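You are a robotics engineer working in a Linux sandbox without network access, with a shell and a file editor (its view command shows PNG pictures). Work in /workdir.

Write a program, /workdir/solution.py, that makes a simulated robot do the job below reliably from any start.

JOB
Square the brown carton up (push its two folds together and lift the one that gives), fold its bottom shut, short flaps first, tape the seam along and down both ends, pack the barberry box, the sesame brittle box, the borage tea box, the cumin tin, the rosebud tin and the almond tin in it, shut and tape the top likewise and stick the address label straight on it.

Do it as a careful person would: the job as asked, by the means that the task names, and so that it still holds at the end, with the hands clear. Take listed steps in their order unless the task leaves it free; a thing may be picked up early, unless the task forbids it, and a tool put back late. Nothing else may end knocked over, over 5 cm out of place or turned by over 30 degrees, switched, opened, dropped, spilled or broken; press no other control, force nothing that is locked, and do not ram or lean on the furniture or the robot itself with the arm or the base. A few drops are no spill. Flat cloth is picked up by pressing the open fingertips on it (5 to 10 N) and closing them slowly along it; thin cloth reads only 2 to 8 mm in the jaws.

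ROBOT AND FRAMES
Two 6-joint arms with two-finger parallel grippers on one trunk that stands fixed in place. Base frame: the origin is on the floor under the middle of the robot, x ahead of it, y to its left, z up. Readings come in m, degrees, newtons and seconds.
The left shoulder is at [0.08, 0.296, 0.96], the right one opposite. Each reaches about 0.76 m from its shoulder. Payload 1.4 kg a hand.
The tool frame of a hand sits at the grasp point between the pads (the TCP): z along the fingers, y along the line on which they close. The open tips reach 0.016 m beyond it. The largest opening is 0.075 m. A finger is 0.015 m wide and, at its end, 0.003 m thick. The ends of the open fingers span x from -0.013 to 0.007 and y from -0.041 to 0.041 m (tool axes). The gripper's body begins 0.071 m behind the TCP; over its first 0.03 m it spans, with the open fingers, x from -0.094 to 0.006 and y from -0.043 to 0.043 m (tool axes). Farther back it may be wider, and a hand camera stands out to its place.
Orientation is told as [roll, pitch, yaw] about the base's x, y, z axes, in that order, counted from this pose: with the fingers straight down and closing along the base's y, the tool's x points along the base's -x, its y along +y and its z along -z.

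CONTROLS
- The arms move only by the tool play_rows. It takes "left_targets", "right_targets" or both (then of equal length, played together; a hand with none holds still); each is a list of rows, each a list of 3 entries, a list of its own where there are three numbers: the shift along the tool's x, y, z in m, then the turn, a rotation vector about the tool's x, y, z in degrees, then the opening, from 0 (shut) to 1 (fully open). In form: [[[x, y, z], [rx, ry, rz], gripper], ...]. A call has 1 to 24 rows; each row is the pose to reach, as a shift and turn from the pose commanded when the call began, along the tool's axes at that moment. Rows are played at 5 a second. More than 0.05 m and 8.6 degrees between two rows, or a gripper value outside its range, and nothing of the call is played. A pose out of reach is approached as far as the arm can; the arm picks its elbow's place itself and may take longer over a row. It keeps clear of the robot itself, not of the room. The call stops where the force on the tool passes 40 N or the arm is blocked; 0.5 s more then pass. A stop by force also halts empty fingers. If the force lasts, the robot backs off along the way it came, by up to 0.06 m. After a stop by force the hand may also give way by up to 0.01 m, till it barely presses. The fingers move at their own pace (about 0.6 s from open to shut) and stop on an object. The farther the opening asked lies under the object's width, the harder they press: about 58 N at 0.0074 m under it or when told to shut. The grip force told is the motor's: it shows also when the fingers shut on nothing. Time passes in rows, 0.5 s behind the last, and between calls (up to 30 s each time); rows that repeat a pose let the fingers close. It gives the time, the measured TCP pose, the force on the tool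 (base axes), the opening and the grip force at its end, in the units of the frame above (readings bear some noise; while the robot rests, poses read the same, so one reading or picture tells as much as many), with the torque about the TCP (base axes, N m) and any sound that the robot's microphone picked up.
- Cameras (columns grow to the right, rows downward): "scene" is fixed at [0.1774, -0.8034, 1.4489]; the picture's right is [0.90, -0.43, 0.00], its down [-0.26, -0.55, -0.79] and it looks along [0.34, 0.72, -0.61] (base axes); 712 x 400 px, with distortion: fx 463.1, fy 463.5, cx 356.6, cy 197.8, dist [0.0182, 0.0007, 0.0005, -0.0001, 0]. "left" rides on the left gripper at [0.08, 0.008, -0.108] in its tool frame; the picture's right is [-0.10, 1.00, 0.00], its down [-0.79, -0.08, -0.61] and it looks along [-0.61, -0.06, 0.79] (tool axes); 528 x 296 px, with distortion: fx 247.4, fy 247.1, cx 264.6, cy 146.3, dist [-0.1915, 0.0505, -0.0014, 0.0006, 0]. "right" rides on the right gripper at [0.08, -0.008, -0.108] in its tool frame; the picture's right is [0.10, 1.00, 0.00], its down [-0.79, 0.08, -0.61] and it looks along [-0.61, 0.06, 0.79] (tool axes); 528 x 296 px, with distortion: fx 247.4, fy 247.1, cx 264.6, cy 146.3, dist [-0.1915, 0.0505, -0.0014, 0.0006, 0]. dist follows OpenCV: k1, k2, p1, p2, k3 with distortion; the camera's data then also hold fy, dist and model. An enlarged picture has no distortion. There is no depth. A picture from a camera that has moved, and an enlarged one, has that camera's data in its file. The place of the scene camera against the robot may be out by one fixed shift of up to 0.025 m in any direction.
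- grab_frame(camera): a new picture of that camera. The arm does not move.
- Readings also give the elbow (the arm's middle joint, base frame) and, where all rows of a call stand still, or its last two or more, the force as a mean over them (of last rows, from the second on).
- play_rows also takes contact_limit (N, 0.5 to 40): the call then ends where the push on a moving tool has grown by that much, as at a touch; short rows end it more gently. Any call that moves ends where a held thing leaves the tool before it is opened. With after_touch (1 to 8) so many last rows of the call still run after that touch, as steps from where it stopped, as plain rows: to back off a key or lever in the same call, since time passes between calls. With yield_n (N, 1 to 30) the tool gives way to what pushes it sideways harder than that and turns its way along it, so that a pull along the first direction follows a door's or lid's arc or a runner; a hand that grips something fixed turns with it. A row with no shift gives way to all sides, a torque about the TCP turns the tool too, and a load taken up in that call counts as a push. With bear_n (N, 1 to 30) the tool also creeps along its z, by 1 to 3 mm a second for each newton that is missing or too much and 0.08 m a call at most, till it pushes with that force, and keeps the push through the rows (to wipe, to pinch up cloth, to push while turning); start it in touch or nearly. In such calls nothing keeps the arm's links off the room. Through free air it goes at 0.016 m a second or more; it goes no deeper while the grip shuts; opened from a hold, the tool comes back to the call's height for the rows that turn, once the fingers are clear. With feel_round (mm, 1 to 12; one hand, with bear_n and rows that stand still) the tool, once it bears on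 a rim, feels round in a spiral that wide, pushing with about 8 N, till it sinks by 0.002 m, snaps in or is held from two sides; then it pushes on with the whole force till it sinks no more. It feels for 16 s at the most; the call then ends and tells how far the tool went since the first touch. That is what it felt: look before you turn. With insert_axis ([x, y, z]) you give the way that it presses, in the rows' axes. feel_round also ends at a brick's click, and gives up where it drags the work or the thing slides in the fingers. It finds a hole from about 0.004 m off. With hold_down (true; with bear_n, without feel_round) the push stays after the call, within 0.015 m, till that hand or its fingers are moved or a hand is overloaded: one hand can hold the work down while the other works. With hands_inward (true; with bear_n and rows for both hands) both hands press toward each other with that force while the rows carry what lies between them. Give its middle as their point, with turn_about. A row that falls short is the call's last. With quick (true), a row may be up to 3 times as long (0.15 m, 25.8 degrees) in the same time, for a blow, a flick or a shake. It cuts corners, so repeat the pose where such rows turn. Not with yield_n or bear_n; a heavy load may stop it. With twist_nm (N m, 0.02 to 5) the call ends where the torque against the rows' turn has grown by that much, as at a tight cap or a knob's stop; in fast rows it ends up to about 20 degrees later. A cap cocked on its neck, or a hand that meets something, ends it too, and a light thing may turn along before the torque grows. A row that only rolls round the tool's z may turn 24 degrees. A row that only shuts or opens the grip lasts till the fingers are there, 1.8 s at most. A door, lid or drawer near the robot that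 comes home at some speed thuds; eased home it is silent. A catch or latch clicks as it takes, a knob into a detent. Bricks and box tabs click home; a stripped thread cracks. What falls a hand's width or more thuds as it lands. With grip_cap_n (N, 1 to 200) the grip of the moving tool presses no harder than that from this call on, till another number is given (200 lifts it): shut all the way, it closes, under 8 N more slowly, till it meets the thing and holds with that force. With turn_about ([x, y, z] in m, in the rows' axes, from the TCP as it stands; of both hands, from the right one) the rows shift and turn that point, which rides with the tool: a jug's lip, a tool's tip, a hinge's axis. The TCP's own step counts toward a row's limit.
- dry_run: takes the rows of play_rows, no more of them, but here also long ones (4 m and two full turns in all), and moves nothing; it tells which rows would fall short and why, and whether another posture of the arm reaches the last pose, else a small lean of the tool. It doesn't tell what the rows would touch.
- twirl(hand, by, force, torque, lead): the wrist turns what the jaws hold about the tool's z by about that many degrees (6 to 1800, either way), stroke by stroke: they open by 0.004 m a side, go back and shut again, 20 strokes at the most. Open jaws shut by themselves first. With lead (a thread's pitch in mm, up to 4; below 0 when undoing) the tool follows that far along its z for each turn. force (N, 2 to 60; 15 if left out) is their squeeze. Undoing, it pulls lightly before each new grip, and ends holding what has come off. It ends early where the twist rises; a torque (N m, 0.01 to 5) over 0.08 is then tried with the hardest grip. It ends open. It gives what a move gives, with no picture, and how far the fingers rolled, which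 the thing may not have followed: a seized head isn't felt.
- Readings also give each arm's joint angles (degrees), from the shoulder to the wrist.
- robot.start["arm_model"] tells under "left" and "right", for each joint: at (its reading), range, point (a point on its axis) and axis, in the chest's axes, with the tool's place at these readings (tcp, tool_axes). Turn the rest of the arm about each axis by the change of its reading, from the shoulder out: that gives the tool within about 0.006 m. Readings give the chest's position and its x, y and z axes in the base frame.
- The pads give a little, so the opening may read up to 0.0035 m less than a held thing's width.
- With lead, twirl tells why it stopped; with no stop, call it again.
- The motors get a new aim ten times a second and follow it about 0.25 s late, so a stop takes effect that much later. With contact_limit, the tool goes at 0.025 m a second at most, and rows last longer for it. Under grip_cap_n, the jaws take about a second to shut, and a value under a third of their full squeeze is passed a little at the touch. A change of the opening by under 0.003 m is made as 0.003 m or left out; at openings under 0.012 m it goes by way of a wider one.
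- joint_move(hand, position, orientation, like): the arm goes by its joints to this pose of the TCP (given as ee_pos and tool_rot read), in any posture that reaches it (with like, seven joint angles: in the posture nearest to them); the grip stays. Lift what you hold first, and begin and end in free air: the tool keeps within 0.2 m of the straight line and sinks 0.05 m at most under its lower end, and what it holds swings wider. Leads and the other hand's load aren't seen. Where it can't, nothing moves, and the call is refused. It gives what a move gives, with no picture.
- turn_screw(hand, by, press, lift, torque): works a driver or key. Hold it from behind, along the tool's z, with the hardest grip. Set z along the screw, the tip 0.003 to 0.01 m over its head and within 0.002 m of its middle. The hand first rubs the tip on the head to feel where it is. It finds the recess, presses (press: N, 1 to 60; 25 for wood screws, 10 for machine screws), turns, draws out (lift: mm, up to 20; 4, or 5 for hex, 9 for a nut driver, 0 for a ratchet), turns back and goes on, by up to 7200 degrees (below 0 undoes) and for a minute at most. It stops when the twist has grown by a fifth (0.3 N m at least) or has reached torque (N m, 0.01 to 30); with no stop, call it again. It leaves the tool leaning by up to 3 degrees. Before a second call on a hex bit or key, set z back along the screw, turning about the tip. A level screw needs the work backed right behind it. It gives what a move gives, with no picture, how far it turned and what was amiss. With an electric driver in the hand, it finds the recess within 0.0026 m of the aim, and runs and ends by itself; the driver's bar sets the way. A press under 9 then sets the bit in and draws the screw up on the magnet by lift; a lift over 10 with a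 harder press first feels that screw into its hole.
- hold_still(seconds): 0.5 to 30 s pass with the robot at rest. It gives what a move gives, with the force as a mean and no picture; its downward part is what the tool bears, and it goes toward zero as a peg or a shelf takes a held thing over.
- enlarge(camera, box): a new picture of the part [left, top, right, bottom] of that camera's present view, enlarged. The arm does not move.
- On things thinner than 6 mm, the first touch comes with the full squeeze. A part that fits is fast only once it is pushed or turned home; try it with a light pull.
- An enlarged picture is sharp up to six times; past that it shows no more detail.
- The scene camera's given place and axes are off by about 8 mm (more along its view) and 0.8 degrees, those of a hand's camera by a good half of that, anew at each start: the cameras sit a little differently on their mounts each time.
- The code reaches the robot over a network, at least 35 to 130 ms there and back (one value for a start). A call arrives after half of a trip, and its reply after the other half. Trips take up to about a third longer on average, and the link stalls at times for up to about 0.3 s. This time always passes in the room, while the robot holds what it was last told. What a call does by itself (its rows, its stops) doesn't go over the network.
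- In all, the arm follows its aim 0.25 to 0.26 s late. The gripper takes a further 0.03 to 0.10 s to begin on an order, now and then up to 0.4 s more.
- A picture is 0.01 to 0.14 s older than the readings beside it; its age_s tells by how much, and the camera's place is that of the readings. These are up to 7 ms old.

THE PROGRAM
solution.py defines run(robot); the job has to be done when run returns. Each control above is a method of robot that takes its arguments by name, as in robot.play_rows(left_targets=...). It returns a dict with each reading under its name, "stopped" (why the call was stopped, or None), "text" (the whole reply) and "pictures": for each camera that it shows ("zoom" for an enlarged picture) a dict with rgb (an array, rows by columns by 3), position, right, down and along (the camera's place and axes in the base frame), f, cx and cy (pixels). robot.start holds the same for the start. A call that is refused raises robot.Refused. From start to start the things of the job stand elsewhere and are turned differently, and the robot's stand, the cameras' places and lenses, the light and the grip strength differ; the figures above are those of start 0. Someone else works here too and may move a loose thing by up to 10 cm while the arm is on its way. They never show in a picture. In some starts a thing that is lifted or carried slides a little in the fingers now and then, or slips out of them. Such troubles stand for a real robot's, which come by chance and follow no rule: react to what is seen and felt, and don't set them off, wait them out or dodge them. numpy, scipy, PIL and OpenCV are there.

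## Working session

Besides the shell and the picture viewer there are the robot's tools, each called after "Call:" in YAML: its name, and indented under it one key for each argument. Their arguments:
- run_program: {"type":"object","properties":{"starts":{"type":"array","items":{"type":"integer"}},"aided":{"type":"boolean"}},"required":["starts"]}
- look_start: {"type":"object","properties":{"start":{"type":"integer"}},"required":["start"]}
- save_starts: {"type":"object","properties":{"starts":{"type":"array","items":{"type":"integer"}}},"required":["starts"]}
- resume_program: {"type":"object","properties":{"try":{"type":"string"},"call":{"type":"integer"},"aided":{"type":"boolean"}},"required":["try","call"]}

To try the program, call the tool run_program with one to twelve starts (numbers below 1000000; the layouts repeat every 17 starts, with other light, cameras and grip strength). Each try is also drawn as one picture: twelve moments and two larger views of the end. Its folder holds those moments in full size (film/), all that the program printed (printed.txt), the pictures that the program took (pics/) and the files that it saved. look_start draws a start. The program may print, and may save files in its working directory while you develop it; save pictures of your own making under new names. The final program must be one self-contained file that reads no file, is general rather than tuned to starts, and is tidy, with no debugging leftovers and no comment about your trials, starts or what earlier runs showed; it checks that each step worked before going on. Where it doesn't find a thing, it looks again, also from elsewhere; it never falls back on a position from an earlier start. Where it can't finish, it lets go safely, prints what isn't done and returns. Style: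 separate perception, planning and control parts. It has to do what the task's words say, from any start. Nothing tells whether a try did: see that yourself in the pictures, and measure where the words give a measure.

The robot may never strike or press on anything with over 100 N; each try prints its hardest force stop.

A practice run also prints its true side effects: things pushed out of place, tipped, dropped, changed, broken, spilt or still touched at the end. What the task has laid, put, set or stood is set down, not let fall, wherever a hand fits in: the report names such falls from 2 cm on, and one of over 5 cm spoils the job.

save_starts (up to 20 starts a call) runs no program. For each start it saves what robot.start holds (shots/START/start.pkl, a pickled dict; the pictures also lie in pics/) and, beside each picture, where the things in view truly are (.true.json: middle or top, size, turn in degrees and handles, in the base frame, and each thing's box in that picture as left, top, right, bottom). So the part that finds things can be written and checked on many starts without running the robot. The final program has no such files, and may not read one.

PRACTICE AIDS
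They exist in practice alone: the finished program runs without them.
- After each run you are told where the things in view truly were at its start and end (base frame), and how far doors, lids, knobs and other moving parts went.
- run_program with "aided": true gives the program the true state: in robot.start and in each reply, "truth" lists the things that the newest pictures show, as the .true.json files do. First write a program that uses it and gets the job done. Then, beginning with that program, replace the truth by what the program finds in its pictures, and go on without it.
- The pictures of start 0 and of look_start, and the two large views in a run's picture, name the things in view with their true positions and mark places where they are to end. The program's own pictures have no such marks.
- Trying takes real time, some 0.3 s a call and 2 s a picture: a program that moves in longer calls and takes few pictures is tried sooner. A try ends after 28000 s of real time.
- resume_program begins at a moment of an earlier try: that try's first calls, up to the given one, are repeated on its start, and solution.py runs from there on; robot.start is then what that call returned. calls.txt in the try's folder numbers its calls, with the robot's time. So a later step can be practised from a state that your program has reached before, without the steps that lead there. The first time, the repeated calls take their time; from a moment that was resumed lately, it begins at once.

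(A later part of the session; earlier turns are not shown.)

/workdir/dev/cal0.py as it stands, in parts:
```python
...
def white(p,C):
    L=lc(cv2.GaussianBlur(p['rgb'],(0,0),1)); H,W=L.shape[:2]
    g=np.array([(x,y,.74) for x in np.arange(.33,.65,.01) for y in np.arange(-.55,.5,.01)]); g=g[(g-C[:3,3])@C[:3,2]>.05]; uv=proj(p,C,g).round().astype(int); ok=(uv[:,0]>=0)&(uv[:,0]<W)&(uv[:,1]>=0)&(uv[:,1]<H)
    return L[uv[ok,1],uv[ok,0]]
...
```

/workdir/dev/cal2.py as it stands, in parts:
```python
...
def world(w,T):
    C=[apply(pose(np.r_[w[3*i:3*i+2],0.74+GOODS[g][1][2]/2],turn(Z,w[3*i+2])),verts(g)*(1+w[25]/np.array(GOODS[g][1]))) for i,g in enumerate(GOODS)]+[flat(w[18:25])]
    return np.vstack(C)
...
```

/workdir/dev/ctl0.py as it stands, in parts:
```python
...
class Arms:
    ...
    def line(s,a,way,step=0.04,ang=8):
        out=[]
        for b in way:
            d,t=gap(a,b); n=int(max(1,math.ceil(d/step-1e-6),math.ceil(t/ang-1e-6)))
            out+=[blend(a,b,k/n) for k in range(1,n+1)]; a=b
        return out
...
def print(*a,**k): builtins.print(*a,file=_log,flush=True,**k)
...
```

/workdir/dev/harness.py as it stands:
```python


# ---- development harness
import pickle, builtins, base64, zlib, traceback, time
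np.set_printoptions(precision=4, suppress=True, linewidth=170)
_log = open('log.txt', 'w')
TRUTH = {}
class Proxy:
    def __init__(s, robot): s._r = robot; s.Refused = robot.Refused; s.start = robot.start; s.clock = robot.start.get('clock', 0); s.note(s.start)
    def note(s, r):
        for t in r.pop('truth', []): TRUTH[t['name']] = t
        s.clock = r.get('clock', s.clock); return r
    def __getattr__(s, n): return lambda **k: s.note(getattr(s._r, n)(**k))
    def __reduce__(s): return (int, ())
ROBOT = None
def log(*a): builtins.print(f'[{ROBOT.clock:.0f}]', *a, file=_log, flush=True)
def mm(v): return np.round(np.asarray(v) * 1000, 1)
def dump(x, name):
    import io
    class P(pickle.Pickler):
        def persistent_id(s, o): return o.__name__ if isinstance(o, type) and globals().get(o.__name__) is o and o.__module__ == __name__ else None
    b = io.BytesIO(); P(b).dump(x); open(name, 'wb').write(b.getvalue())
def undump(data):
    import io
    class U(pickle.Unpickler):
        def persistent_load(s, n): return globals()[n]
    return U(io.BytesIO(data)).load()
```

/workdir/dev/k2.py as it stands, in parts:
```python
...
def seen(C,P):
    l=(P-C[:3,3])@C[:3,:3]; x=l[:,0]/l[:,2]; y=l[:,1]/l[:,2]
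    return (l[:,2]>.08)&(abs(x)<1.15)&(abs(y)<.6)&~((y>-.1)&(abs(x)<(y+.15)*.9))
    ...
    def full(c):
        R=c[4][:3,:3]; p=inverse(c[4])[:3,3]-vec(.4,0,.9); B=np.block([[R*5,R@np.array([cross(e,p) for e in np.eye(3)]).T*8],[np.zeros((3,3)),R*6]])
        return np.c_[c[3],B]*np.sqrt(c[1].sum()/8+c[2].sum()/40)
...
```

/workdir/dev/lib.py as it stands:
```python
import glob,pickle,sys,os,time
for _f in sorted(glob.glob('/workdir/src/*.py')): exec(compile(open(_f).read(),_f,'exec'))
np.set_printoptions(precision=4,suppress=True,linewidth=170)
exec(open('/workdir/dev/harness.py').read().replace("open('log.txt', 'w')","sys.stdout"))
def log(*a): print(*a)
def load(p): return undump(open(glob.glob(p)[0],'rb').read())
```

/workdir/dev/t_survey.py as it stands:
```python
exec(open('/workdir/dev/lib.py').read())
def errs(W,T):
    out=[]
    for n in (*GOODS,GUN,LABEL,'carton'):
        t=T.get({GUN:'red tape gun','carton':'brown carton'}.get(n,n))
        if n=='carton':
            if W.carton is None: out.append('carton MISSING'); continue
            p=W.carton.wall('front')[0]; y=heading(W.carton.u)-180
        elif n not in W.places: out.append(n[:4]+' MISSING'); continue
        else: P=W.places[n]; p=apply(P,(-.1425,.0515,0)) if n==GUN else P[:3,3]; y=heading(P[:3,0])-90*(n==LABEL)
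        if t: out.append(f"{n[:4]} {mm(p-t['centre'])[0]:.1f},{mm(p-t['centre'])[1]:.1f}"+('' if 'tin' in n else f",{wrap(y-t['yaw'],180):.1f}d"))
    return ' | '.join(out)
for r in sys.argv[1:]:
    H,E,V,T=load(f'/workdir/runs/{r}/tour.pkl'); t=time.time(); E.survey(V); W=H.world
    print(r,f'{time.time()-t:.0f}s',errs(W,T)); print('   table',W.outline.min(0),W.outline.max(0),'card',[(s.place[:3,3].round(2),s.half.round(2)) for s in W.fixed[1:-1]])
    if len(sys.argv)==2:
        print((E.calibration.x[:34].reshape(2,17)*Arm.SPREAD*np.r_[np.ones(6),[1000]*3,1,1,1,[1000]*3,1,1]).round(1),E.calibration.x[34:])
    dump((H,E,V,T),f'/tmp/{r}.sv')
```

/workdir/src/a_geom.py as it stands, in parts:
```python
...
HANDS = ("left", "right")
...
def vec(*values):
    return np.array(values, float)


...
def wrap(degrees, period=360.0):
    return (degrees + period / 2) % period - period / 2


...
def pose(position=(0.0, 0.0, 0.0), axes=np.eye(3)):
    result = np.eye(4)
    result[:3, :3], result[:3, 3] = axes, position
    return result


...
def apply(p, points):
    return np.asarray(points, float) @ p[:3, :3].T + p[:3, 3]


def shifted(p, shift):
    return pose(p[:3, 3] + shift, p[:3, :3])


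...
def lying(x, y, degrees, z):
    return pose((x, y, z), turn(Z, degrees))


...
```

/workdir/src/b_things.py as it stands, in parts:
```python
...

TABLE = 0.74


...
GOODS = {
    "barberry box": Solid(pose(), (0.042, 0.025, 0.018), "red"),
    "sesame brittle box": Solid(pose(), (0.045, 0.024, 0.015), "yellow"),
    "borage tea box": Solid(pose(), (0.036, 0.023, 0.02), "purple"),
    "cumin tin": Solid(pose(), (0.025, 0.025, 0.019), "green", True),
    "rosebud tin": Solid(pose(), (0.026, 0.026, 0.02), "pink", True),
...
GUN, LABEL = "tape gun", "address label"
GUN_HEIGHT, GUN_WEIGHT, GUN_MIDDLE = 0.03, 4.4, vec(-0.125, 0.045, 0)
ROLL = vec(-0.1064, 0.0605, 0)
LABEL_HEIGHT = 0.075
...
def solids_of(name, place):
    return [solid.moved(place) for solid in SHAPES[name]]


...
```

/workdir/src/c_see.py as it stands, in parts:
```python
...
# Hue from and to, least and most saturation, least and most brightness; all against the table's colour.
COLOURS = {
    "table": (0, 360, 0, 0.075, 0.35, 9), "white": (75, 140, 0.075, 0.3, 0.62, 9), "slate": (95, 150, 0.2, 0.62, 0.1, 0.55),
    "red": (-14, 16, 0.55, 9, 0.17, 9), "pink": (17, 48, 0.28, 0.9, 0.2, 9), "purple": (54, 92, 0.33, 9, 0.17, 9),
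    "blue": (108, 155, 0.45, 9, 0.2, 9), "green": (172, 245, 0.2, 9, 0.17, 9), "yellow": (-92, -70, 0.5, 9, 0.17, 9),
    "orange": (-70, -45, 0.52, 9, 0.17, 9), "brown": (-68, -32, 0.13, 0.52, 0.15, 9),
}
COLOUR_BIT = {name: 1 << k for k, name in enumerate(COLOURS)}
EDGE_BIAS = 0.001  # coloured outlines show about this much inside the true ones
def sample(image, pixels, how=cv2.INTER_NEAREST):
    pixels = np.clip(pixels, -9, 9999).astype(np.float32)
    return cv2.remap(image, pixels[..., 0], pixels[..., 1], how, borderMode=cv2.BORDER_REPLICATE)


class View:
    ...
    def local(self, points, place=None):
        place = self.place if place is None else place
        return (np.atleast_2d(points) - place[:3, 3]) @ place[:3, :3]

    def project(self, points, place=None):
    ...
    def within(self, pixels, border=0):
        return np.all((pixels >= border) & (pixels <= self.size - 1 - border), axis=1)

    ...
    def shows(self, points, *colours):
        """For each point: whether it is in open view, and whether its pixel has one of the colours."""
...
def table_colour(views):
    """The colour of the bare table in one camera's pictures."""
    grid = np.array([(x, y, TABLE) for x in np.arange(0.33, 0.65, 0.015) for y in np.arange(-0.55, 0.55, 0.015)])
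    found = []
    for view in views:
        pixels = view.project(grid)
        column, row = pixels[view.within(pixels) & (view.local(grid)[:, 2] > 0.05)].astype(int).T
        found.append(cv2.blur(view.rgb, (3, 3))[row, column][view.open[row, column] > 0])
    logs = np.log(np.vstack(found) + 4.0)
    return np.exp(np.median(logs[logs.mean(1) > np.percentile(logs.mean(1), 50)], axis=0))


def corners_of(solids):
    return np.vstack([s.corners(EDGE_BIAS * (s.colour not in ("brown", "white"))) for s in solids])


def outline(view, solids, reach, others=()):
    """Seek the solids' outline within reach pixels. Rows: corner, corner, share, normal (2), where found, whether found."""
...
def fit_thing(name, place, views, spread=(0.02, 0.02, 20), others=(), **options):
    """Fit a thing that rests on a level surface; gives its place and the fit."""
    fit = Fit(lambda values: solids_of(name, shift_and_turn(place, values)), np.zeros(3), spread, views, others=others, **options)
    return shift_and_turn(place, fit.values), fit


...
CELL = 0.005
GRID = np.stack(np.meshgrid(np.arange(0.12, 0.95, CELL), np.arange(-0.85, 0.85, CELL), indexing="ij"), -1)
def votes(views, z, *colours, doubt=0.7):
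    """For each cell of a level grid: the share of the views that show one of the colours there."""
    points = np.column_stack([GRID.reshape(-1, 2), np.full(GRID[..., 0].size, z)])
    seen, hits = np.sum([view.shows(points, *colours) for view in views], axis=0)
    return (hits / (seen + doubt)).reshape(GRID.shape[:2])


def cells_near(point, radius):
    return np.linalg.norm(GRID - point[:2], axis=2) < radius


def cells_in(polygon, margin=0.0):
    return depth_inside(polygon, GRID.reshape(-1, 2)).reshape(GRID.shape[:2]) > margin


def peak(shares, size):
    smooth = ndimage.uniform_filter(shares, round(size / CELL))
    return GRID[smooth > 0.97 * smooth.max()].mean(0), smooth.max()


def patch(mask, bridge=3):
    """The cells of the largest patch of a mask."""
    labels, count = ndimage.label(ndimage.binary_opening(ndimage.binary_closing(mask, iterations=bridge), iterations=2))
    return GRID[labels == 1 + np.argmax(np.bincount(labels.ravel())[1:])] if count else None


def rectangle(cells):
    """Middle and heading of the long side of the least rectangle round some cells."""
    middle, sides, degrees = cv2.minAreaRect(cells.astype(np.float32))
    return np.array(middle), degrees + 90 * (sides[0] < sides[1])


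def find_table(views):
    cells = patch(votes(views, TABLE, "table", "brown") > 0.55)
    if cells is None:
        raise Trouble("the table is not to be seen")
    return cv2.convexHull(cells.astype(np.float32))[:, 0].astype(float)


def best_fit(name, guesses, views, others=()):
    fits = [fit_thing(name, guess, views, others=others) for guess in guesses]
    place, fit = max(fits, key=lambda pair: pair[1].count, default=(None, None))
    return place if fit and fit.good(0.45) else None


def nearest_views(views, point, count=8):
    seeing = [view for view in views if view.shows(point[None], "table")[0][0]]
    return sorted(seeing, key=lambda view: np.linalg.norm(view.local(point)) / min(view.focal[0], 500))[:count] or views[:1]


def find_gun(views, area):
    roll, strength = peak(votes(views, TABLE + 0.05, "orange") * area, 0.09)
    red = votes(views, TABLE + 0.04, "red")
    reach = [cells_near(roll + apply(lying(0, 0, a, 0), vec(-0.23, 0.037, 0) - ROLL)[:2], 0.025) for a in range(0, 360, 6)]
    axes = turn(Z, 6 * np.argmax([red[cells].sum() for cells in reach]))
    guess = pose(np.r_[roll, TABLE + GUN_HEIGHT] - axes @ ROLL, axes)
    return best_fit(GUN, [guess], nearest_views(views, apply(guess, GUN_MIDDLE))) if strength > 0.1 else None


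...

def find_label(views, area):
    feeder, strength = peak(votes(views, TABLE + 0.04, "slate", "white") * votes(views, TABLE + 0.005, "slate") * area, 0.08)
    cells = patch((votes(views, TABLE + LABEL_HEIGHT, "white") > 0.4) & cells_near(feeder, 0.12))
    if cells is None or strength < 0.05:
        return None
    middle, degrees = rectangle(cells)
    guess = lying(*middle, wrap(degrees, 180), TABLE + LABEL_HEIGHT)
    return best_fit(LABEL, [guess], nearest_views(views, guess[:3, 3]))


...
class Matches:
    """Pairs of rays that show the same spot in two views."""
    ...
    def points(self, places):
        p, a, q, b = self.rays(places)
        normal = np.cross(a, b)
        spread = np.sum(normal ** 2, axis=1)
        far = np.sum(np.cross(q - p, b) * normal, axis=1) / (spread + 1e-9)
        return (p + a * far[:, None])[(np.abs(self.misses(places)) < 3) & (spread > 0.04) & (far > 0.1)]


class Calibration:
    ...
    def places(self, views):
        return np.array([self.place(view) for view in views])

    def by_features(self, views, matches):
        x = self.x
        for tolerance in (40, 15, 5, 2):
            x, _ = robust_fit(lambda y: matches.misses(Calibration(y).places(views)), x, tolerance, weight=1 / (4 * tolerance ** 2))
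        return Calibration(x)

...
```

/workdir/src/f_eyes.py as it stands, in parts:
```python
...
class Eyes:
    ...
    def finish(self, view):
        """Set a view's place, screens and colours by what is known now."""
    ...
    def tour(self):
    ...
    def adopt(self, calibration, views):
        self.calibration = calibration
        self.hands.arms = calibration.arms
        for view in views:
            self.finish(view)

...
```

```bash
cd /workdir; cat > dev/t_cal.py <<'EOF'
exec(open('/workdir/dev/lib.py').read())
for r in sys.argv[1:]:
    H,E,V,T=load(f'/workdir/runs/{r}/tour.pkl'); M=Matches(V); E.adopt(E.calibration.by_features(V,M),V)
    E.white={c:table_colour([v for v in V if v.camera==c]) for c in HANDS+('scene',)}
    dump((H,E,V,T,M),f'/tmp/{r}.c'); print(r,len(M.rows),{k:v.round() for k,v in E.white.items()})
EOF
python3 dev/t_cal.py 062_start13 063_start2 063_start5 063_start9 & python3 dev/t_cal.py 063_start10 063_start11 063_start31; wait
cat > /tmp/m.py <<'EOF'
exec(open('/workdir/dev/lib.py').read())
R=['062_start13','063_start2','063_start5','063_start9','063_start10','063_start11','063_start31']
ims=[]
for r in R[:6]:
    H,E,V,T,M=load(f'/tmp/{r}.c')
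    ims.append(np.hstack([cv2.resize(V[i].rgb,(440,247)) for i in (0,14,26)]))
cv2.imwrite('view/a.png',np.vstack(ims)[:,:,::-1]); print(T.keys()); print(T['almond tin'], T['address label'])
EOF
python3 /tmp/m.py
```

```text
063_start10 10165 {'left': array([148., 136., 112.]), 'right': array([143., 130., 107.]), 'scene': array([128., 127., 111.])}
063_start11 8882 {'left': array([129., 118.,  98.]), 'right': array([157., 143., 118.]), 'scene': array([145., 136., 112.])}
063_start31 10749 {'left': array([164., 151., 125.]), 'right': array([173., 162., 135.]), 'scene': array([175., 162., 136.])}
062_start13 11361 {'left': array([168., 159., 134.]), 'right': array([167., 152., 130.]), 'scene': array([190., 180., 155.])}
063_start2 11566 {'left': array([146., 126., 103.]), 'right': array([170., 147., 117.]), 'scene': array([157., 147., 128.])}
063_start5 11767 {'left': array([138., 130., 111.]), 'right': array([154., 144., 121.]), 'scene': array([146., 137., 117.])}
063_start9 11479 {'left': array([127., 111.,  90.]), 'right': array([163., 142., 113.]), 'scene': array([159., 135., 106.])}
dict_keys(['brown carton', 'barberry box', 'brown carton inside', 'sesame brittle box', 'borage tea box', 'cumin tin', 'rosebud tin', 'almond tin', 'address label', 'brown carton back bottom flap', 'brown carton left bottom flap', 'brown carton back wall', 'brown carton front bottom flap', 'brown carton left wall', 'red tape gun', 'brown carton back top flap', 'label feeder', 'brown carton left top flap', 'brown carton front top flap', 'carton leaflet', 'brown carton right bottom flap', 'brown carton right wall', 'brown carton right top flap'])
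{'name': 'almond tin', 'centre': [0.326, 0.591, 0.76], 'size': [0.054, 0.054, 0.04], 'yaw': -43.0, 'tilt': 0, 'foot_top_z': [0.74, 0.78]} {'name': 'address label', 'centre': [0.395, -0.358, 0.815], 'size': [0.076, 0.114, 0.0], 'yaw': -90.0, 'tilt': 0, 'foot_top_z': [0.814, 0.816]}
```

View /workdir/view/a.png

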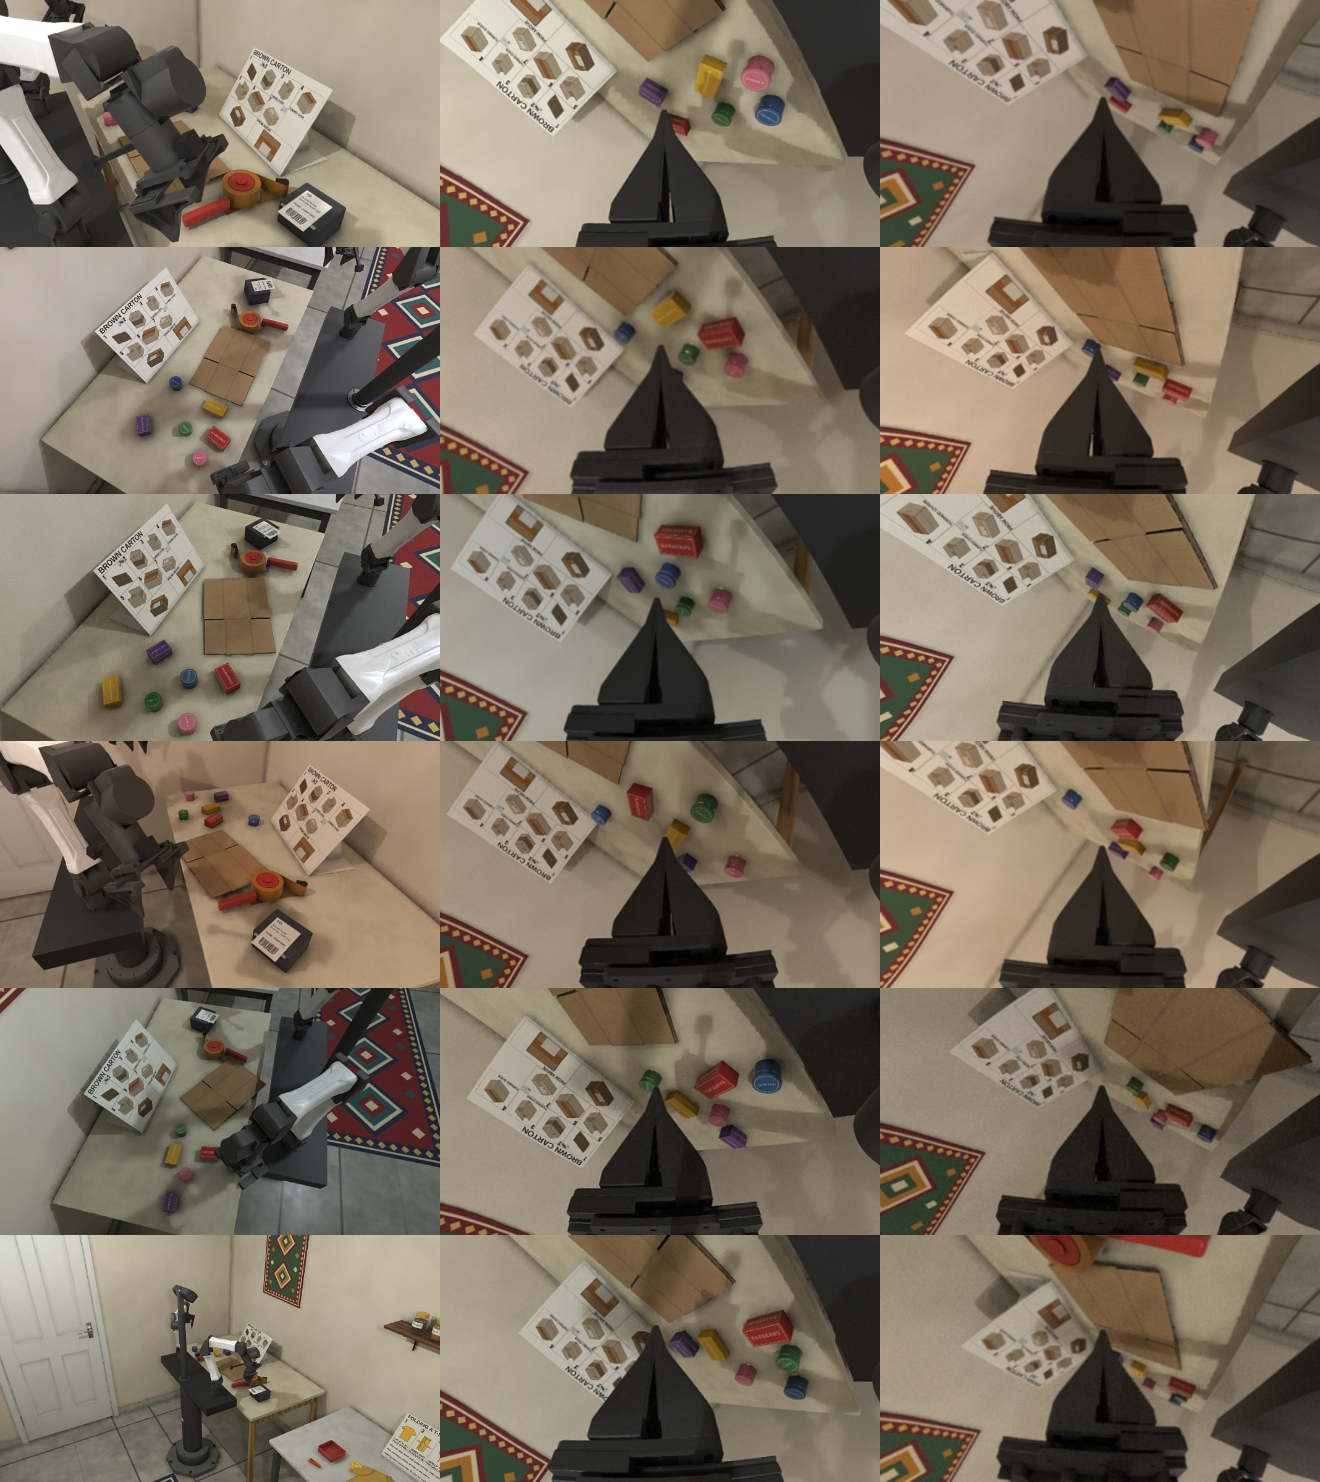

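```bash
cd /workdir; cat > /tmp/m.py <<'EOF'
exec(open('/workdir/dev/lib.py').read())
R=['062_start13','063_start2','063_start5','063_start9','063_start10','063_start11','063_start31']
S={}
for r in R:
    H,E,V,T,M=load(f'/tmp/{r}.c')
    P={n:np.array(T[n]['centre']) for n in (*GOODS,'label feeder','address label','carton leaflet','brown carton back wall') if n in T}
    g=T['red tape gun']; G=lying(*g['centre'][:2],g['yaw']+180*(abs(wrap(g['yaw']))>90),.77)@pose((.1425,-.0515,0))
    P['roll']=apply(G,ROLL+vec(0,.043,.0)); P['hub']=apply(G,ROLL+vec(0,0,.025)); P['handle']=apply(G,(-.24,.037,0))
    P['label feeder']=P['label feeder']+vec(0.03,0,.0)
    for v in V[4:]:
        light=cv2.GaussianBlur((v.rgb.astype(np.float32)+4)/E.white[v.camera].astype(np.float32),(0,0),.7)
        for n,p in P.items():
            pts=p+np.random.uniform(-1,1,(20,3))*(vec(.02,.02,0) if 'label' in n or 'carton' in n else .006)
            px=v.project(pts); ok=v.within(px,3)&(v.local(pts)[:,2]>.05)
            c,w=px[ok].astype(int).T; ok=v.open[w,c]>0
            L=light[w,c][ok]; S.setdefault(n,[]).append(L)
    print(r,'leaflet',T['carton leaflet']['centre'],T['carton leaflet']['size'],T['carton leaflet']['yaw'],T['carton leaflet']['tilt'],'feeder',T['label feeder']['size'])
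W=600
im=np.zeros((W,W,3),np.uint8)
for n,L in S.items():
    L=np.vstack(L); r,g,b=np.log(L).T; hue=np.degrees(np.arctan2(b-g,r-g)); m=np.median(hue); hue=m+wrap(hue-m); sat=np.hypot(b-g,r-g)
    print(n[:14].ljust(14),len(L),'hue',np.percentile(hue,(10,25,50,75,90)).round(),'sat',np.percentile(sat,(10,25,50,75,90)).round(2),'br',np.percentile(L.max(1),(10,50,90)).round(2))
    for l,x,y in zip(L,r-g,b-g):
        i,j=int(W/2-y*200),int(W/2-60+x*200)
        if 0<=i<W and 0<=j<W: im[i,j]=np.clip(l/l.max()*255,0,255)
cv2.imwrite('view/a.png',im[:,:,::-1])
EOF
python3 /tmp/m.py
```

```text
062_start13 leaflet [0.754, -0.06, 0.873] [0.42, 0.193, 0.265] -94.0 0 feeder [0.12, 0.118, 0.075]Traceback (most recent call last):
  File "/tmp/m.py", line 17, in <module>
    print(r,'leaflet',T['carton leaflet']['centre'],T['carton leaflet']['size'],T['carton leaflet']['yaw'],T['carton leaflet']['tilt'],'feeder',T['label feeder']['size'])
                      ~^^^^^^^^^^^^^^^^^^
KeyError: 'carton leaflet'
```

View /workdir/view/a.png

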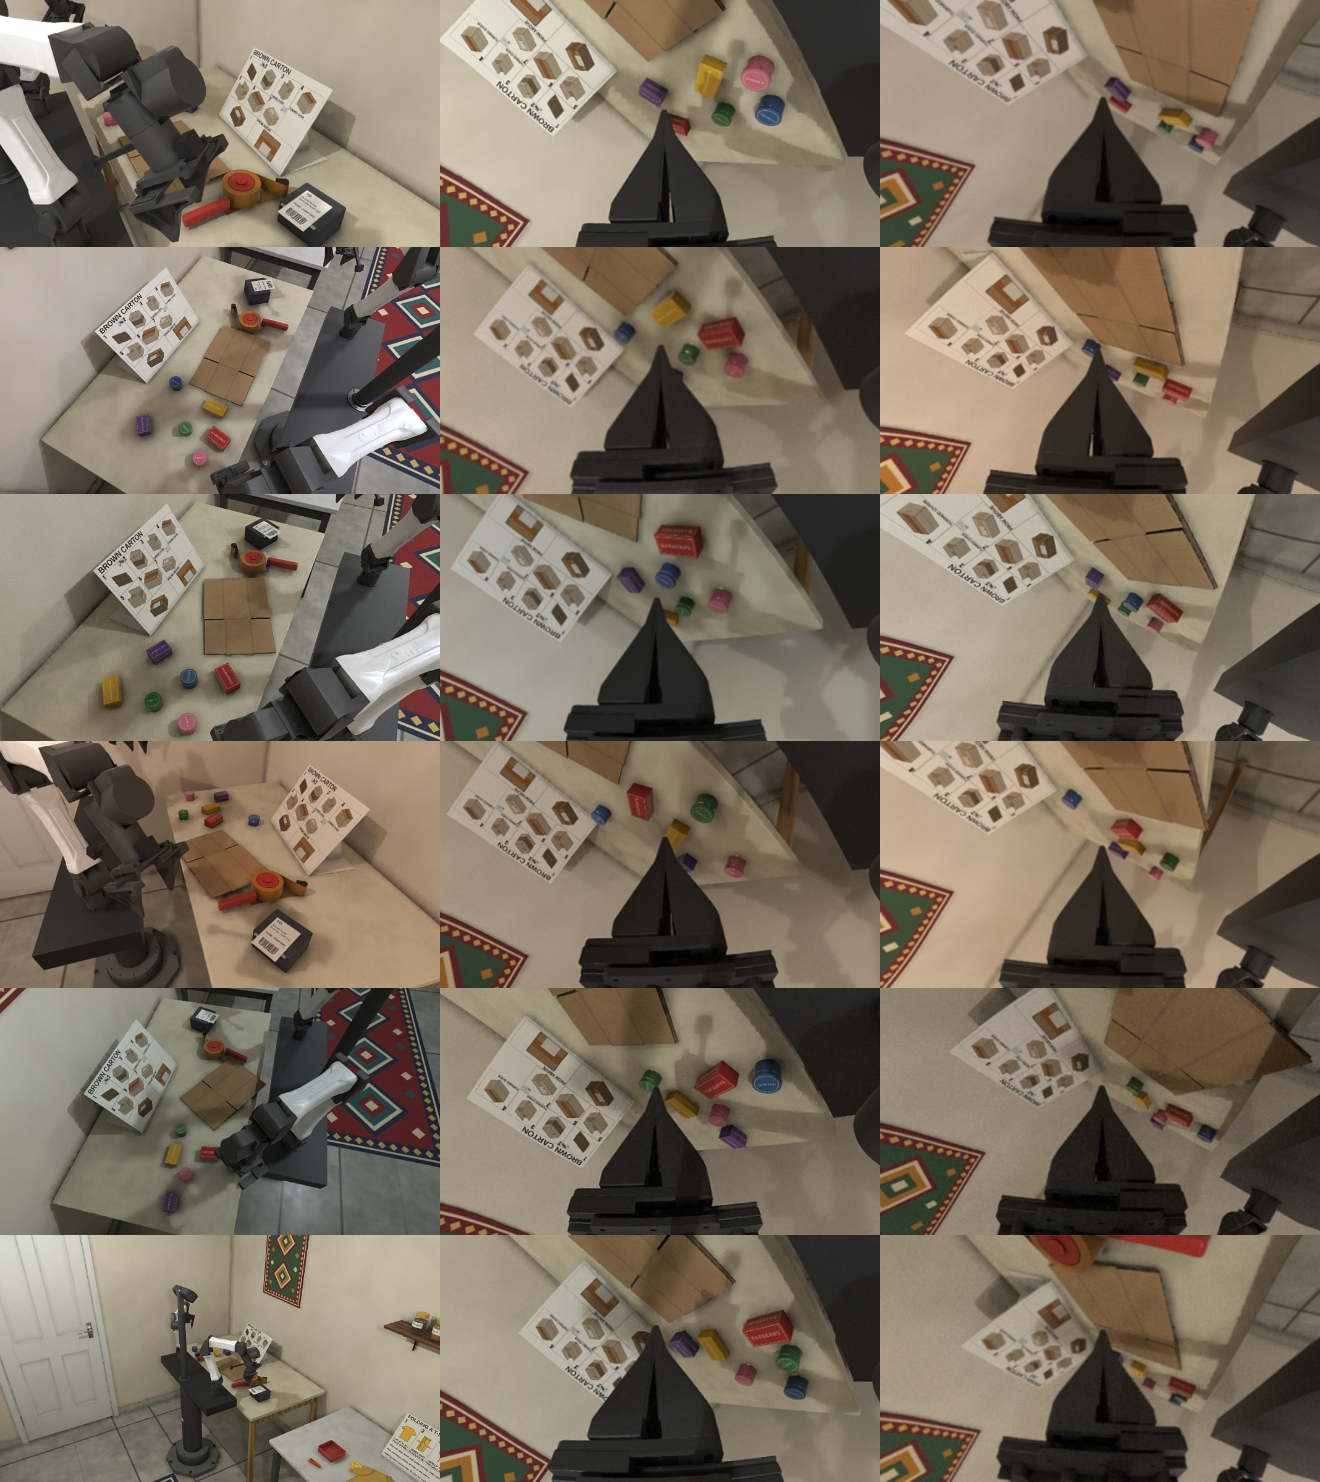

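```bash
cd /workdir; sed -i "s/^    print(r,'leaflet'.*/    print(r,[(n,T[n]['centre'],T[n]['size'],T[n]['yaw']) for n in T if 'leaflet' in n or 'feeder' in n or 'card' in n])/" /tmp/m.py; python3 /tmp/m.py
```

```text
062_start13 [('label feeder', [0.584, -0.444, 0.777], [0.12, 0.118, 0.075], -81.0), ('carton leaflet', [0.754, -0.06, 0.873], [0.42, 0.193, 0.265], -94.0)]
063_start2 [('label feeder', [0.538, -0.46, 0.777], [0.12, 0.118, 0.075], -52.0)]
063_start5 [('label feeder', [0.534, -0.518, 0.777], [0.12, 0.118, 0.075], -116.0)]
063_start9 [('label feeder', [0.524, -0.508, 0.777], [0.12, 0.118, 0.075], -61.0)]
063_start10 [('carton leaflet', [0.778, 0.129, 0.873], [0.42, 0.193, 0.265], -94.0), ('label feeder', [0.599, -0.404, 0.777], [0.12, 0.118, 0.075], -104.0)]
063_start11 [('label feeder', [0.421, -0.359, 0.777], [0.12, 0.118, 0.075], -90.0), ('carton leaflet', [0.761, 0.212, 0.873], [0.42, 0.193, 0.265], -93.0)]
063_start31 [('label feeder', [0.486, -0.54, 0.777], [0.12, 0.118, 0.075], -90.0), ('carton leaflet', [0.764, -0.07, 0.873], [0.42, 0.193, 0.265], -90.0)]
barberry box   1503 hue [-6. -3.  3.  6.  8.] sat [0.47 0.56 0.67 0.81 0.91] br [0.61 0.81 1.  ]
sesame brittle 1718 hue [-80. -78. -76. -74. -71.] sat [0.47 0.59 0.73 0.9  1.06] br [0.78 0.97 1.12]
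borage tea box 2193 hue [66. 68. 72. 74. 77.] sat [0.34 0.4  0.47 0.56 0.63] br [0.5  0.71 0.89]
cumin tin      1511 hue [-159. -157. -152. -139. -122.] sat [0.32 0.37 0.43 0.5  0.56] br [0.38 0.59 0.75]
rosebud tin    1380 hue [17. 22. 28. 32. 35.] sat [0.43 0.48 0.52 0.56 0.59] br [0.64 0.89 1.14]
almond tin     2056 hue [113. 117. 121. 124. 126.] sat [0.34 0.4  0.47 0.53 0.61] br [0.52 0.76 0.97]
label feeder   1341 hue [106. 110. 113. 116. 122.] sat [0.11 0.13 0.14 0.17 0.21] br [0.27 1.04 1.67]
address label  1125 hue [108. 110. 112. 114. 116.] sat [0.11 0.12 0.13 0.14 0.15] br [1.18 1.51 1.74]
carton leaflet 2273 hue [102. 106. 108. 111. 116.] sat [0.09 0.1  0.11 0.12 0.13] br [1.19 1.39 1.56]
brown carton b 2349 hue [-55. -52. -50. -48. -47.] sat [0.21 0.22 0.24 0.25 0.27] br [0.72 0.86 0.95]
roll           2032 hue [-65. -62. -57. -34.  -1.] sat [0.6  0.67 0.81 0.92 0.97] br [0.52 0.69 0.96]
hub            1929 hue [-12.  -3.  -1.   0.   2.] sat [0.36 0.69 0.89 0.94 0.96] br [0.75 0.94 1.06]
handle         1462 hue [-7. -4. -2.  1.  3.] sat [0.72 0.8  0.88 0.93 0.96] br [0.55 0.77 1.  ]
```

```bash
cd /workdir; python3 - <<'EOF'
import re
s=open('src/c_see.py').read()
a=s.index('COLOURS = {'); b=s.index('COLOUR_BIT')
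s=s[:a]+'''COLOURS = {
    "table": (0, 360, 0, 0.05, 0.35, 9), "white": (85, 135, 0.07, 0.22, 0.9, 9), "dark": (0, 360, 0, 0.6, 0, 0.5),
    "red": (-16, 13, 0.4, 9, 0.17, 9), "pink": (14, 48, 0.27, 0.9, 0.2, 9), "purple": (54, 92, 0.27, 9, 0.2, 9),
    "blue": (104, 150, 0.3, 9, 0.27, 9), "green": (172, 250, 0.2, 9, 0.17, 9), "yellow": (-95, -69, 0.38, 9, 0.17, 9),
    "orange": (-69, -45, 0.52, 9, 0.17, 9), "brown": (-68, -32, 0.13, 0.52, 0.15, 9),
}
'''+s[b:]
open('src/c_see.py','w').write(s)
EOF
cat > /tmp/m.py <<'EOF'
exec(open('/workdir/dev/lib.py').read())
R=['062_start13','063_start2','063_start10']
rows=[]
def g(m): return np.dstack([(np.clip(m,0,1)*255).astype(np.uint8)[::-1,::-1]]*3)
for r in R:
    H,E,V,T,M=load(f'/tmp/{r}.c'); C=[E.finish(v) for v in V if v.camera in HANDS]
    pts=np.column_stack([GRID.reshape(-1,2),np.full(GRID[...,0].size,TABLE)]); A=[]
    for v in C:
        px=v.project(pts); seen=v.shows(pts,'table')[0]; c=sample(v.rgb,px.reshape(*GRID.shape)).astype(float)/v.white; c[~seen.reshape(GRID.shape[:2])]=np.nan; A.append(c)
    o=np.nan_to_num(np.nanmedian(A,axis=0)); o=(np.clip(o*170,0,255)).astype(np.uint8)[::-1,::-1]
    rows.append(np.hstack([o,g(votes(C,TABLE,'table','brown')),g(votes(C,.815,'white')),g(votes(C,.77,'dark'))]))
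    P=M.points(E.calibration.places(V)); hi=P[(P[:,2]>.83)&(P[:,2]<1.2)&(P[:,0]>.55)&(P[:,0]<1.1)]; print(len(P),len(hi),np.percentile(hi,(1,50,99),axis=0) if len(hi) else '')
cv2.imwrite('view/a.png',np.vstack(rows)[:,:,::-1])
EOF
python3 /tmp/m.py 2>&1 | grep -v -i warn
```

```text
  o=np.nan_to_num(np.nanmedian(A,axis=0)); o=(np.clip(o*170,0,255)).astype(np.uint8)[::-1,::-1]
6211 4264 [[ 0.7248 -0.2304  0.8325]
 [ 0.7645 -0.0271  0.8944]
 [ 0.8301  0.1391  0.989 ]]
6729 3944 [[ 0.7906 -0.1313  0.8327]
 [ 0.8293  0.0386  0.8957]
 [ 0.8954  0.2419  0.9901]]
5137 2955 [[ 0.7286 -0.0494  0.8316]
 [ 0.7681  0.0989  0.9012]
 [ 0.8327  0.3158  0.9932]]
```

View /workdir/view/a.png

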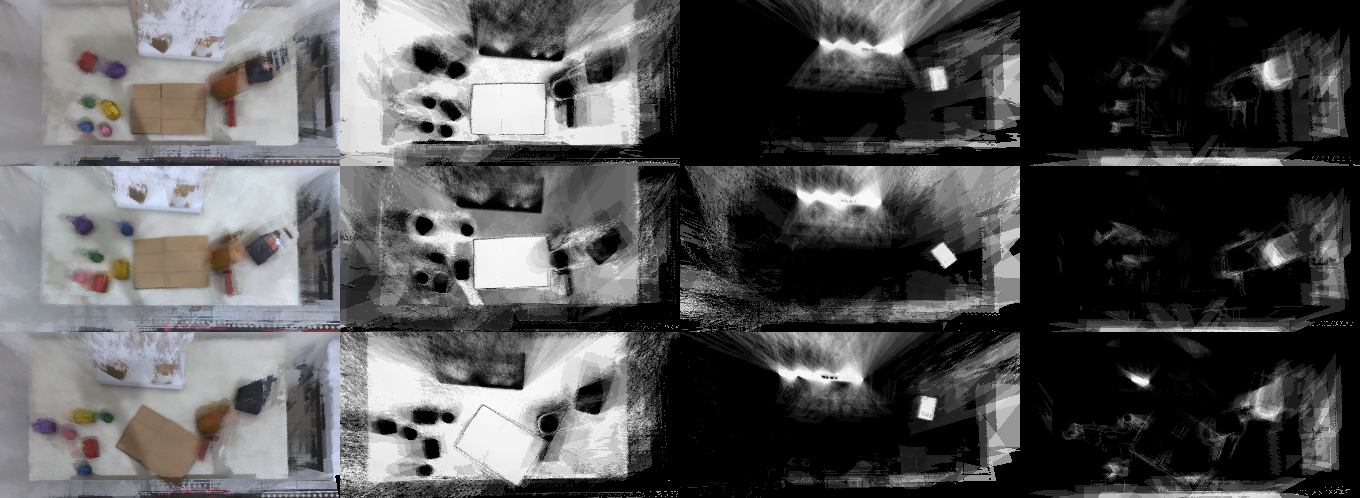

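```bash
cd /workdir; python3 - <<'EOF'
s=open('src/c_see.py').read()
s=s.replace('''    "table": (0, 360, 0, 0.05, 0.35, 9), "white": (85, 135, 0.07, 0.22, 0.9, 9), "dark": (0, 360, 0, 0.6, 0, 0.5),
''','''    "white": (80, 140, 0.06, 0.24, 0.9, 9), "dark": (0, 360, 0, 0.6, 0, 0.5),
''')
s=s.replace('''    logs = np.log(np.vstack(found) + 4.0)
    return np.exp(np.median(logs[logs.mean(1) > np.percentile(logs.mean(1), 50)], axis=0))
''','''    logs = np.log(np.vstack(found) + 4.0)
    logs = logs[logs.mean(1) > np.percentile(logs.mean(1), 30)]
    tints = logs[:, ::2] - logs[:, 1:2]
    usual = np.median(tints[tints[:, 0] < np.percentile(tints[:, 0], 60)], axis=0)
    return np.exp(np.median(logs[np.linalg.norm(tints - usual, axis=1) < 0.05], axis=0))
''')
a=s.index('def find_table'); b=s.index('def best_fit')
s=s[:a]+'''def find_table(views):
    """The corners of the table, from the straight edges in a plan of it put together from all views."""
    points = np.column_stack([GRID.reshape(-1, 2), np.full(GRID[..., 0].size, TABLE)])
    steps, counts = np.zeros((2, *GRID.shape[:2], 3)), np.zeros((2, *GRID.shape[:2], 1))
    for view in views:
        seen = view.shows(points)[0].reshape(*GRID.shape[:2], 1)
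        logs = np.log(sample(view.rgb, view.project(points).reshape(GRID.shape), cv2.INTER_LINEAR) + 4.0)
        logs[..., ::2] = 3 * (logs[..., ::2] - logs[..., 1:2])
        for axis in (0, 1):
            both = np.roll(seen, -1, axis) & np.roll(seen, 1, axis)
            steps[axis] += both * np.clip(np.roll(logs, -1, axis) - np.roll(logs, 1, axis), -0.2, 0.2)
            counts[axis] += both
    steps /= counts + 1
    xs, ys = GRID[:, 0, 0], GRID[0, :, 1]
    across = np.linalg.norm(np.median(steps[0][:, np.abs(ys) < 0.55], axis=1), axis=1)
    front = xs[np.argmax(across * (xs > 0.17) * (xs < 0.42))]
    along = np.linalg.norm(np.median(steps[1][(xs > front + 0.02) & (xs < front + 0.4)], axis=0), axis=1)
    left, right = (ys[np.argmax(along * (np.abs(ys - side * 0.65) < 0.14))] for side in (1, -1))
    return np.array([(front, right), (front + 0.6, right), (front + 0.6, left), (front, left)])


'''+s[b:]
s=s.replace('view.shows(point[None], "table")[0][0]','view.shows(point[None])[0][0]')
a=s.index('def find_gun'); b=s.index('    red = votes(views, TABLE + 0.04')
s=s[:a]+'''def find_gun(views, area):
    orange = ndimage.maximum_filter(ndimage.uniform_filter(votes(views, TABLE + 0.03, "orange"), 5), 25) > 0.3
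    roll, strength = peak(votes(views, TABLE + 0.05, "orange", "red") * orange * area, 0.09)
'''+s[b:]
a=s.index('def find_label'); b=s.index('    middle, degrees = rectangle(cells)\n    guess = lying(*middle, wrap')
s=s[:a]+'''def find_label(views, area):
    white = votes(views, TABLE + LABEL_HEIGHT, "white")
    dark = ndimage.uniform_filter(votes(views, TABLE + 0.02, "dark"), 21)
    middle, strength = peak((white - ndimage.uniform_filter(white, 41)) * np.minimum(dark, 0.3) / 0.3 * area, 0.07)
    cells = patch((white > 0.5) & cells_near(middle, 0.1))
    if cells is None or strength < 0.1:
        return None
'''+s[b:]
open('src/c_see.py','w').write(s)
EOF
cat > dev/all.sh <<'EOF'
#!/bin/bash
# run script $1 on all tours, two at a time
python3 $1 062_start13 063_start2 063_start5 063_start9 > /tmp/o1 2>&1 & python3 $1 063_start10 063_start11 063_start31 > /tmp/o2 2>&1; wait; cat /tmp/o1 /tmp/o2
EOF
chmod +x dev/all.sh; dev/all.sh dev/t_survey.py
```

```text
062_start13 20s barb 7.5,1.2,0.9d | sesa 5.2,0.1,0.2d | bora 4.0,1.0,-2.0d | cumi 6.3,1.5 | rose 5.1,0.4 | almo 5.9,1.6 | tape MISSING | addr -9.3,6.1,-0.6d | cart 5.0,-0.2,-0.6d
   table [ 0.22 -0.64] [0.82  0.655] card [(array([ 0.78, -0.05,  0.75]), array([0.1 , 0.24, 0.27]))]
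063_start2 25s barb -10.6,-0.9,0.1d | sesa -11.2,-1.4,-0.1d | bora -8.4,-2.5,0.0d | cumi -9.7,-1.7 | rose -9.8,0.1 | almo -10.7,-3.0 | tape -13.1,-3.8,0.8d | addr -15.9,-2.0,0.0d | cart -11.8,-3.3,-0.2d
   table [ 0.25  -0.645] [0.85 0.65] card [(array([0.85, 0.05, 0.75]), array([0.1 , 0.24, 0.28]))]
063_start5 19s barb -8.2,3.8,-0.9d | sesa -7.6,4.1,-1.2d | bora -7.7,2.6,0.7d | cumi -5.7,4.4 | rose -6.8,4.8 | almo -7.1,3.1 | tape MISSING | addr -14.4,9.5,0.3d | cart -8.1,3.3,-0.1d
   table [ 0.255 -0.685] [0.855 0.605] card [(array([ 0.82, -0.01,  0.75]), array([0.1 , 0.24, 0.27]))]
063_start9 16s barb -6.9,6.2,0.0d | sesa -7.1,8.0,0.8d | bora -7.8,8.7,1.3d | cumi -6.6,5.5 | rose -7.6,8.4 | almo -6.2,8.2 | tape MISSING | addr -5.1,7.4,-0.2d | cart -3.7,5.2,0.9d
   table [ 0.31  -0.685] [0.91 0.61] card [(array([ 0.89, -0.03,  0.75]), array([0.1 , 0.23, 0.28]))]
063_start10 21s barb -7.9,2.7,0.2d | sesa -7.1,4.3,0.3d | bora -7.3,5.8,0.1d | cumi -6.7,3.7 | rose -7.6,4.8 | almo -7.6,5.1 | tape -5.4,1.2,1.2d | addr -5.1,2.0,0.5d | cart -7.2,3.1,-0.1d
   table [ 0.21  -0.595] [0.81  0.705] card [(array([0.79, 0.13, 0.75]), array([0.1 , 0.24, 0.27]))]
063_start11 23s barb -5.9,5.5,-0.9d | sesa -4.9,5.3,-0.6d | bora -4.7,5.5,-1.3d | cumi -6.3,7.1 | rose -5.1,7.3 | almo -6.2,9.6 | tape MISSING | addr -5.2,5.2,-0.1d | cart -5.2,3.9,0.4d
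   table [ 0.235 -0.735] [0.835 0.76 ] card [(array([0.78, 0.18, 0.75]), array([0.1 , 0.23, 0.27]))]
063_start31 21s barb 4.1,-4.2,-0.3d | sesa 4.7,-4.6,-0.5d | bora 1.7,-7.8,-3.2d | cumi 6.2,-1.9 | rose 4.2,-2.3 | almo 6.6,-6.2 | tape 0.9,-5.6,0.5d | addr -2.4,-5.9,-0.7d | cart 3.5,-5.3,-0.6d
   table [ 0.22 -0.75] [0.82  0.545] card [(array([ 0.79, -0.06,  0.76]), array([0.1 , 0.24, 0.27]))]
```

```bash
cd /workdir; python3 - <<'EOF'
s=open('src/c_see.py').read()
s=s.replace('''    left, right = (ys[np.argmax(along * (np.abs(ys - side * 0.65) < 0.14))] for side in (1, -1))
''','''    width = round(TABLE_WIDTH / CELL)
    along = ndimage.uniform_filter1d(along, 3)
    right = ys[np.argmax(along[:-width] * along[width:])]
    left = right + TABLE_WIDTH
''').replace('front + 0.6, ','front + TABLE_DEPTH, ')
open('src/c_see.py','w').write(s)
s=open('src/b_things.py').read()
s=s.replace('TABLE = 0.74\n','TABLE, TABLE_WIDTH, TABLE_DEPTH = 0.74, 1.295, 0.6\n')
open('src/b_things.py','w').write(s)
EOF
cat >> dev/lib.py <<'EOF'
def overlay(v,solids,box=None,size=330,found=True):
    im=v.rgb.copy(); px=v.project(corners_of(solids)); c=(px.min(0)+px.max(0))/2; h=max(20,(px.max(0)-px.min(0)).max()*.6); k=size/(2*h)
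    im=cv2.warpAffine(im,np.array([[k,0,size/2-k*c[0]],[0,k,size/2-k*c[1]]]),(size,size),flags=cv2.INTER_CUBIC)
    f=lambda p:tuple(np.clip((p-c)*k+size/2,-9999,9999).round().astype(int).tolist())
    rows=outline(v,solids,5); C=corners_of(solids)
    for r in rows:
        p=v.project(C[int(r[0])]+(C[int(r[1])]-C[int(r[0])])*r[2])[0]; cv2.circle(im,f(p),1,(0,255,0) if r[6] else (0,255,255),-1)
        if r[6] and found: cv2.line(im,f(p),f(p+r[3:5]*(r[5]-p@r[3:5])),(255,0,255),1)
    return im
def sheet(ims,n=4,name='view/a.png'):
    ims=list(ims); ims+=[ims[0]*0]*(-len(ims)%n); cv2.imwrite(name,np.vstack([np.hstack(ims[i:i+n]) for i in range(0,len(ims),n)])[:,:,::-1])
def true_gun(T):
    g=T['red tape gun']; return lying(*g['centre'][:2],g['yaw']+180*(abs(wrap(g['yaw']))>90),.77)@pose((.1425,-.0515,0))
EOF
cat > /tmp/m.py <<'EOF'
exec(open('/workdir/dev/lib.py').read())
H,E,V,T=load('/tmp/062_start13.sv'); C=[v for v in V if v.camera in HANDS]
G=shifted(true_gun(T),vec(.005,.001,0)); N=nearest_views(C,apply(G,GUN_MIDDLE))
P,f=fit_thing(GUN,G,N); print(f.values,f.share,f.count)
print(find_gun(C,cells_in(H.world.outline)))
sheet([overlay(v,solids_of(GUN,G)) for v in N])
EOF
python3 /tmp/m.py
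```

```text
[-0.0003 -0.003  -0.142 ] 0.29214929214929214 227
None
```

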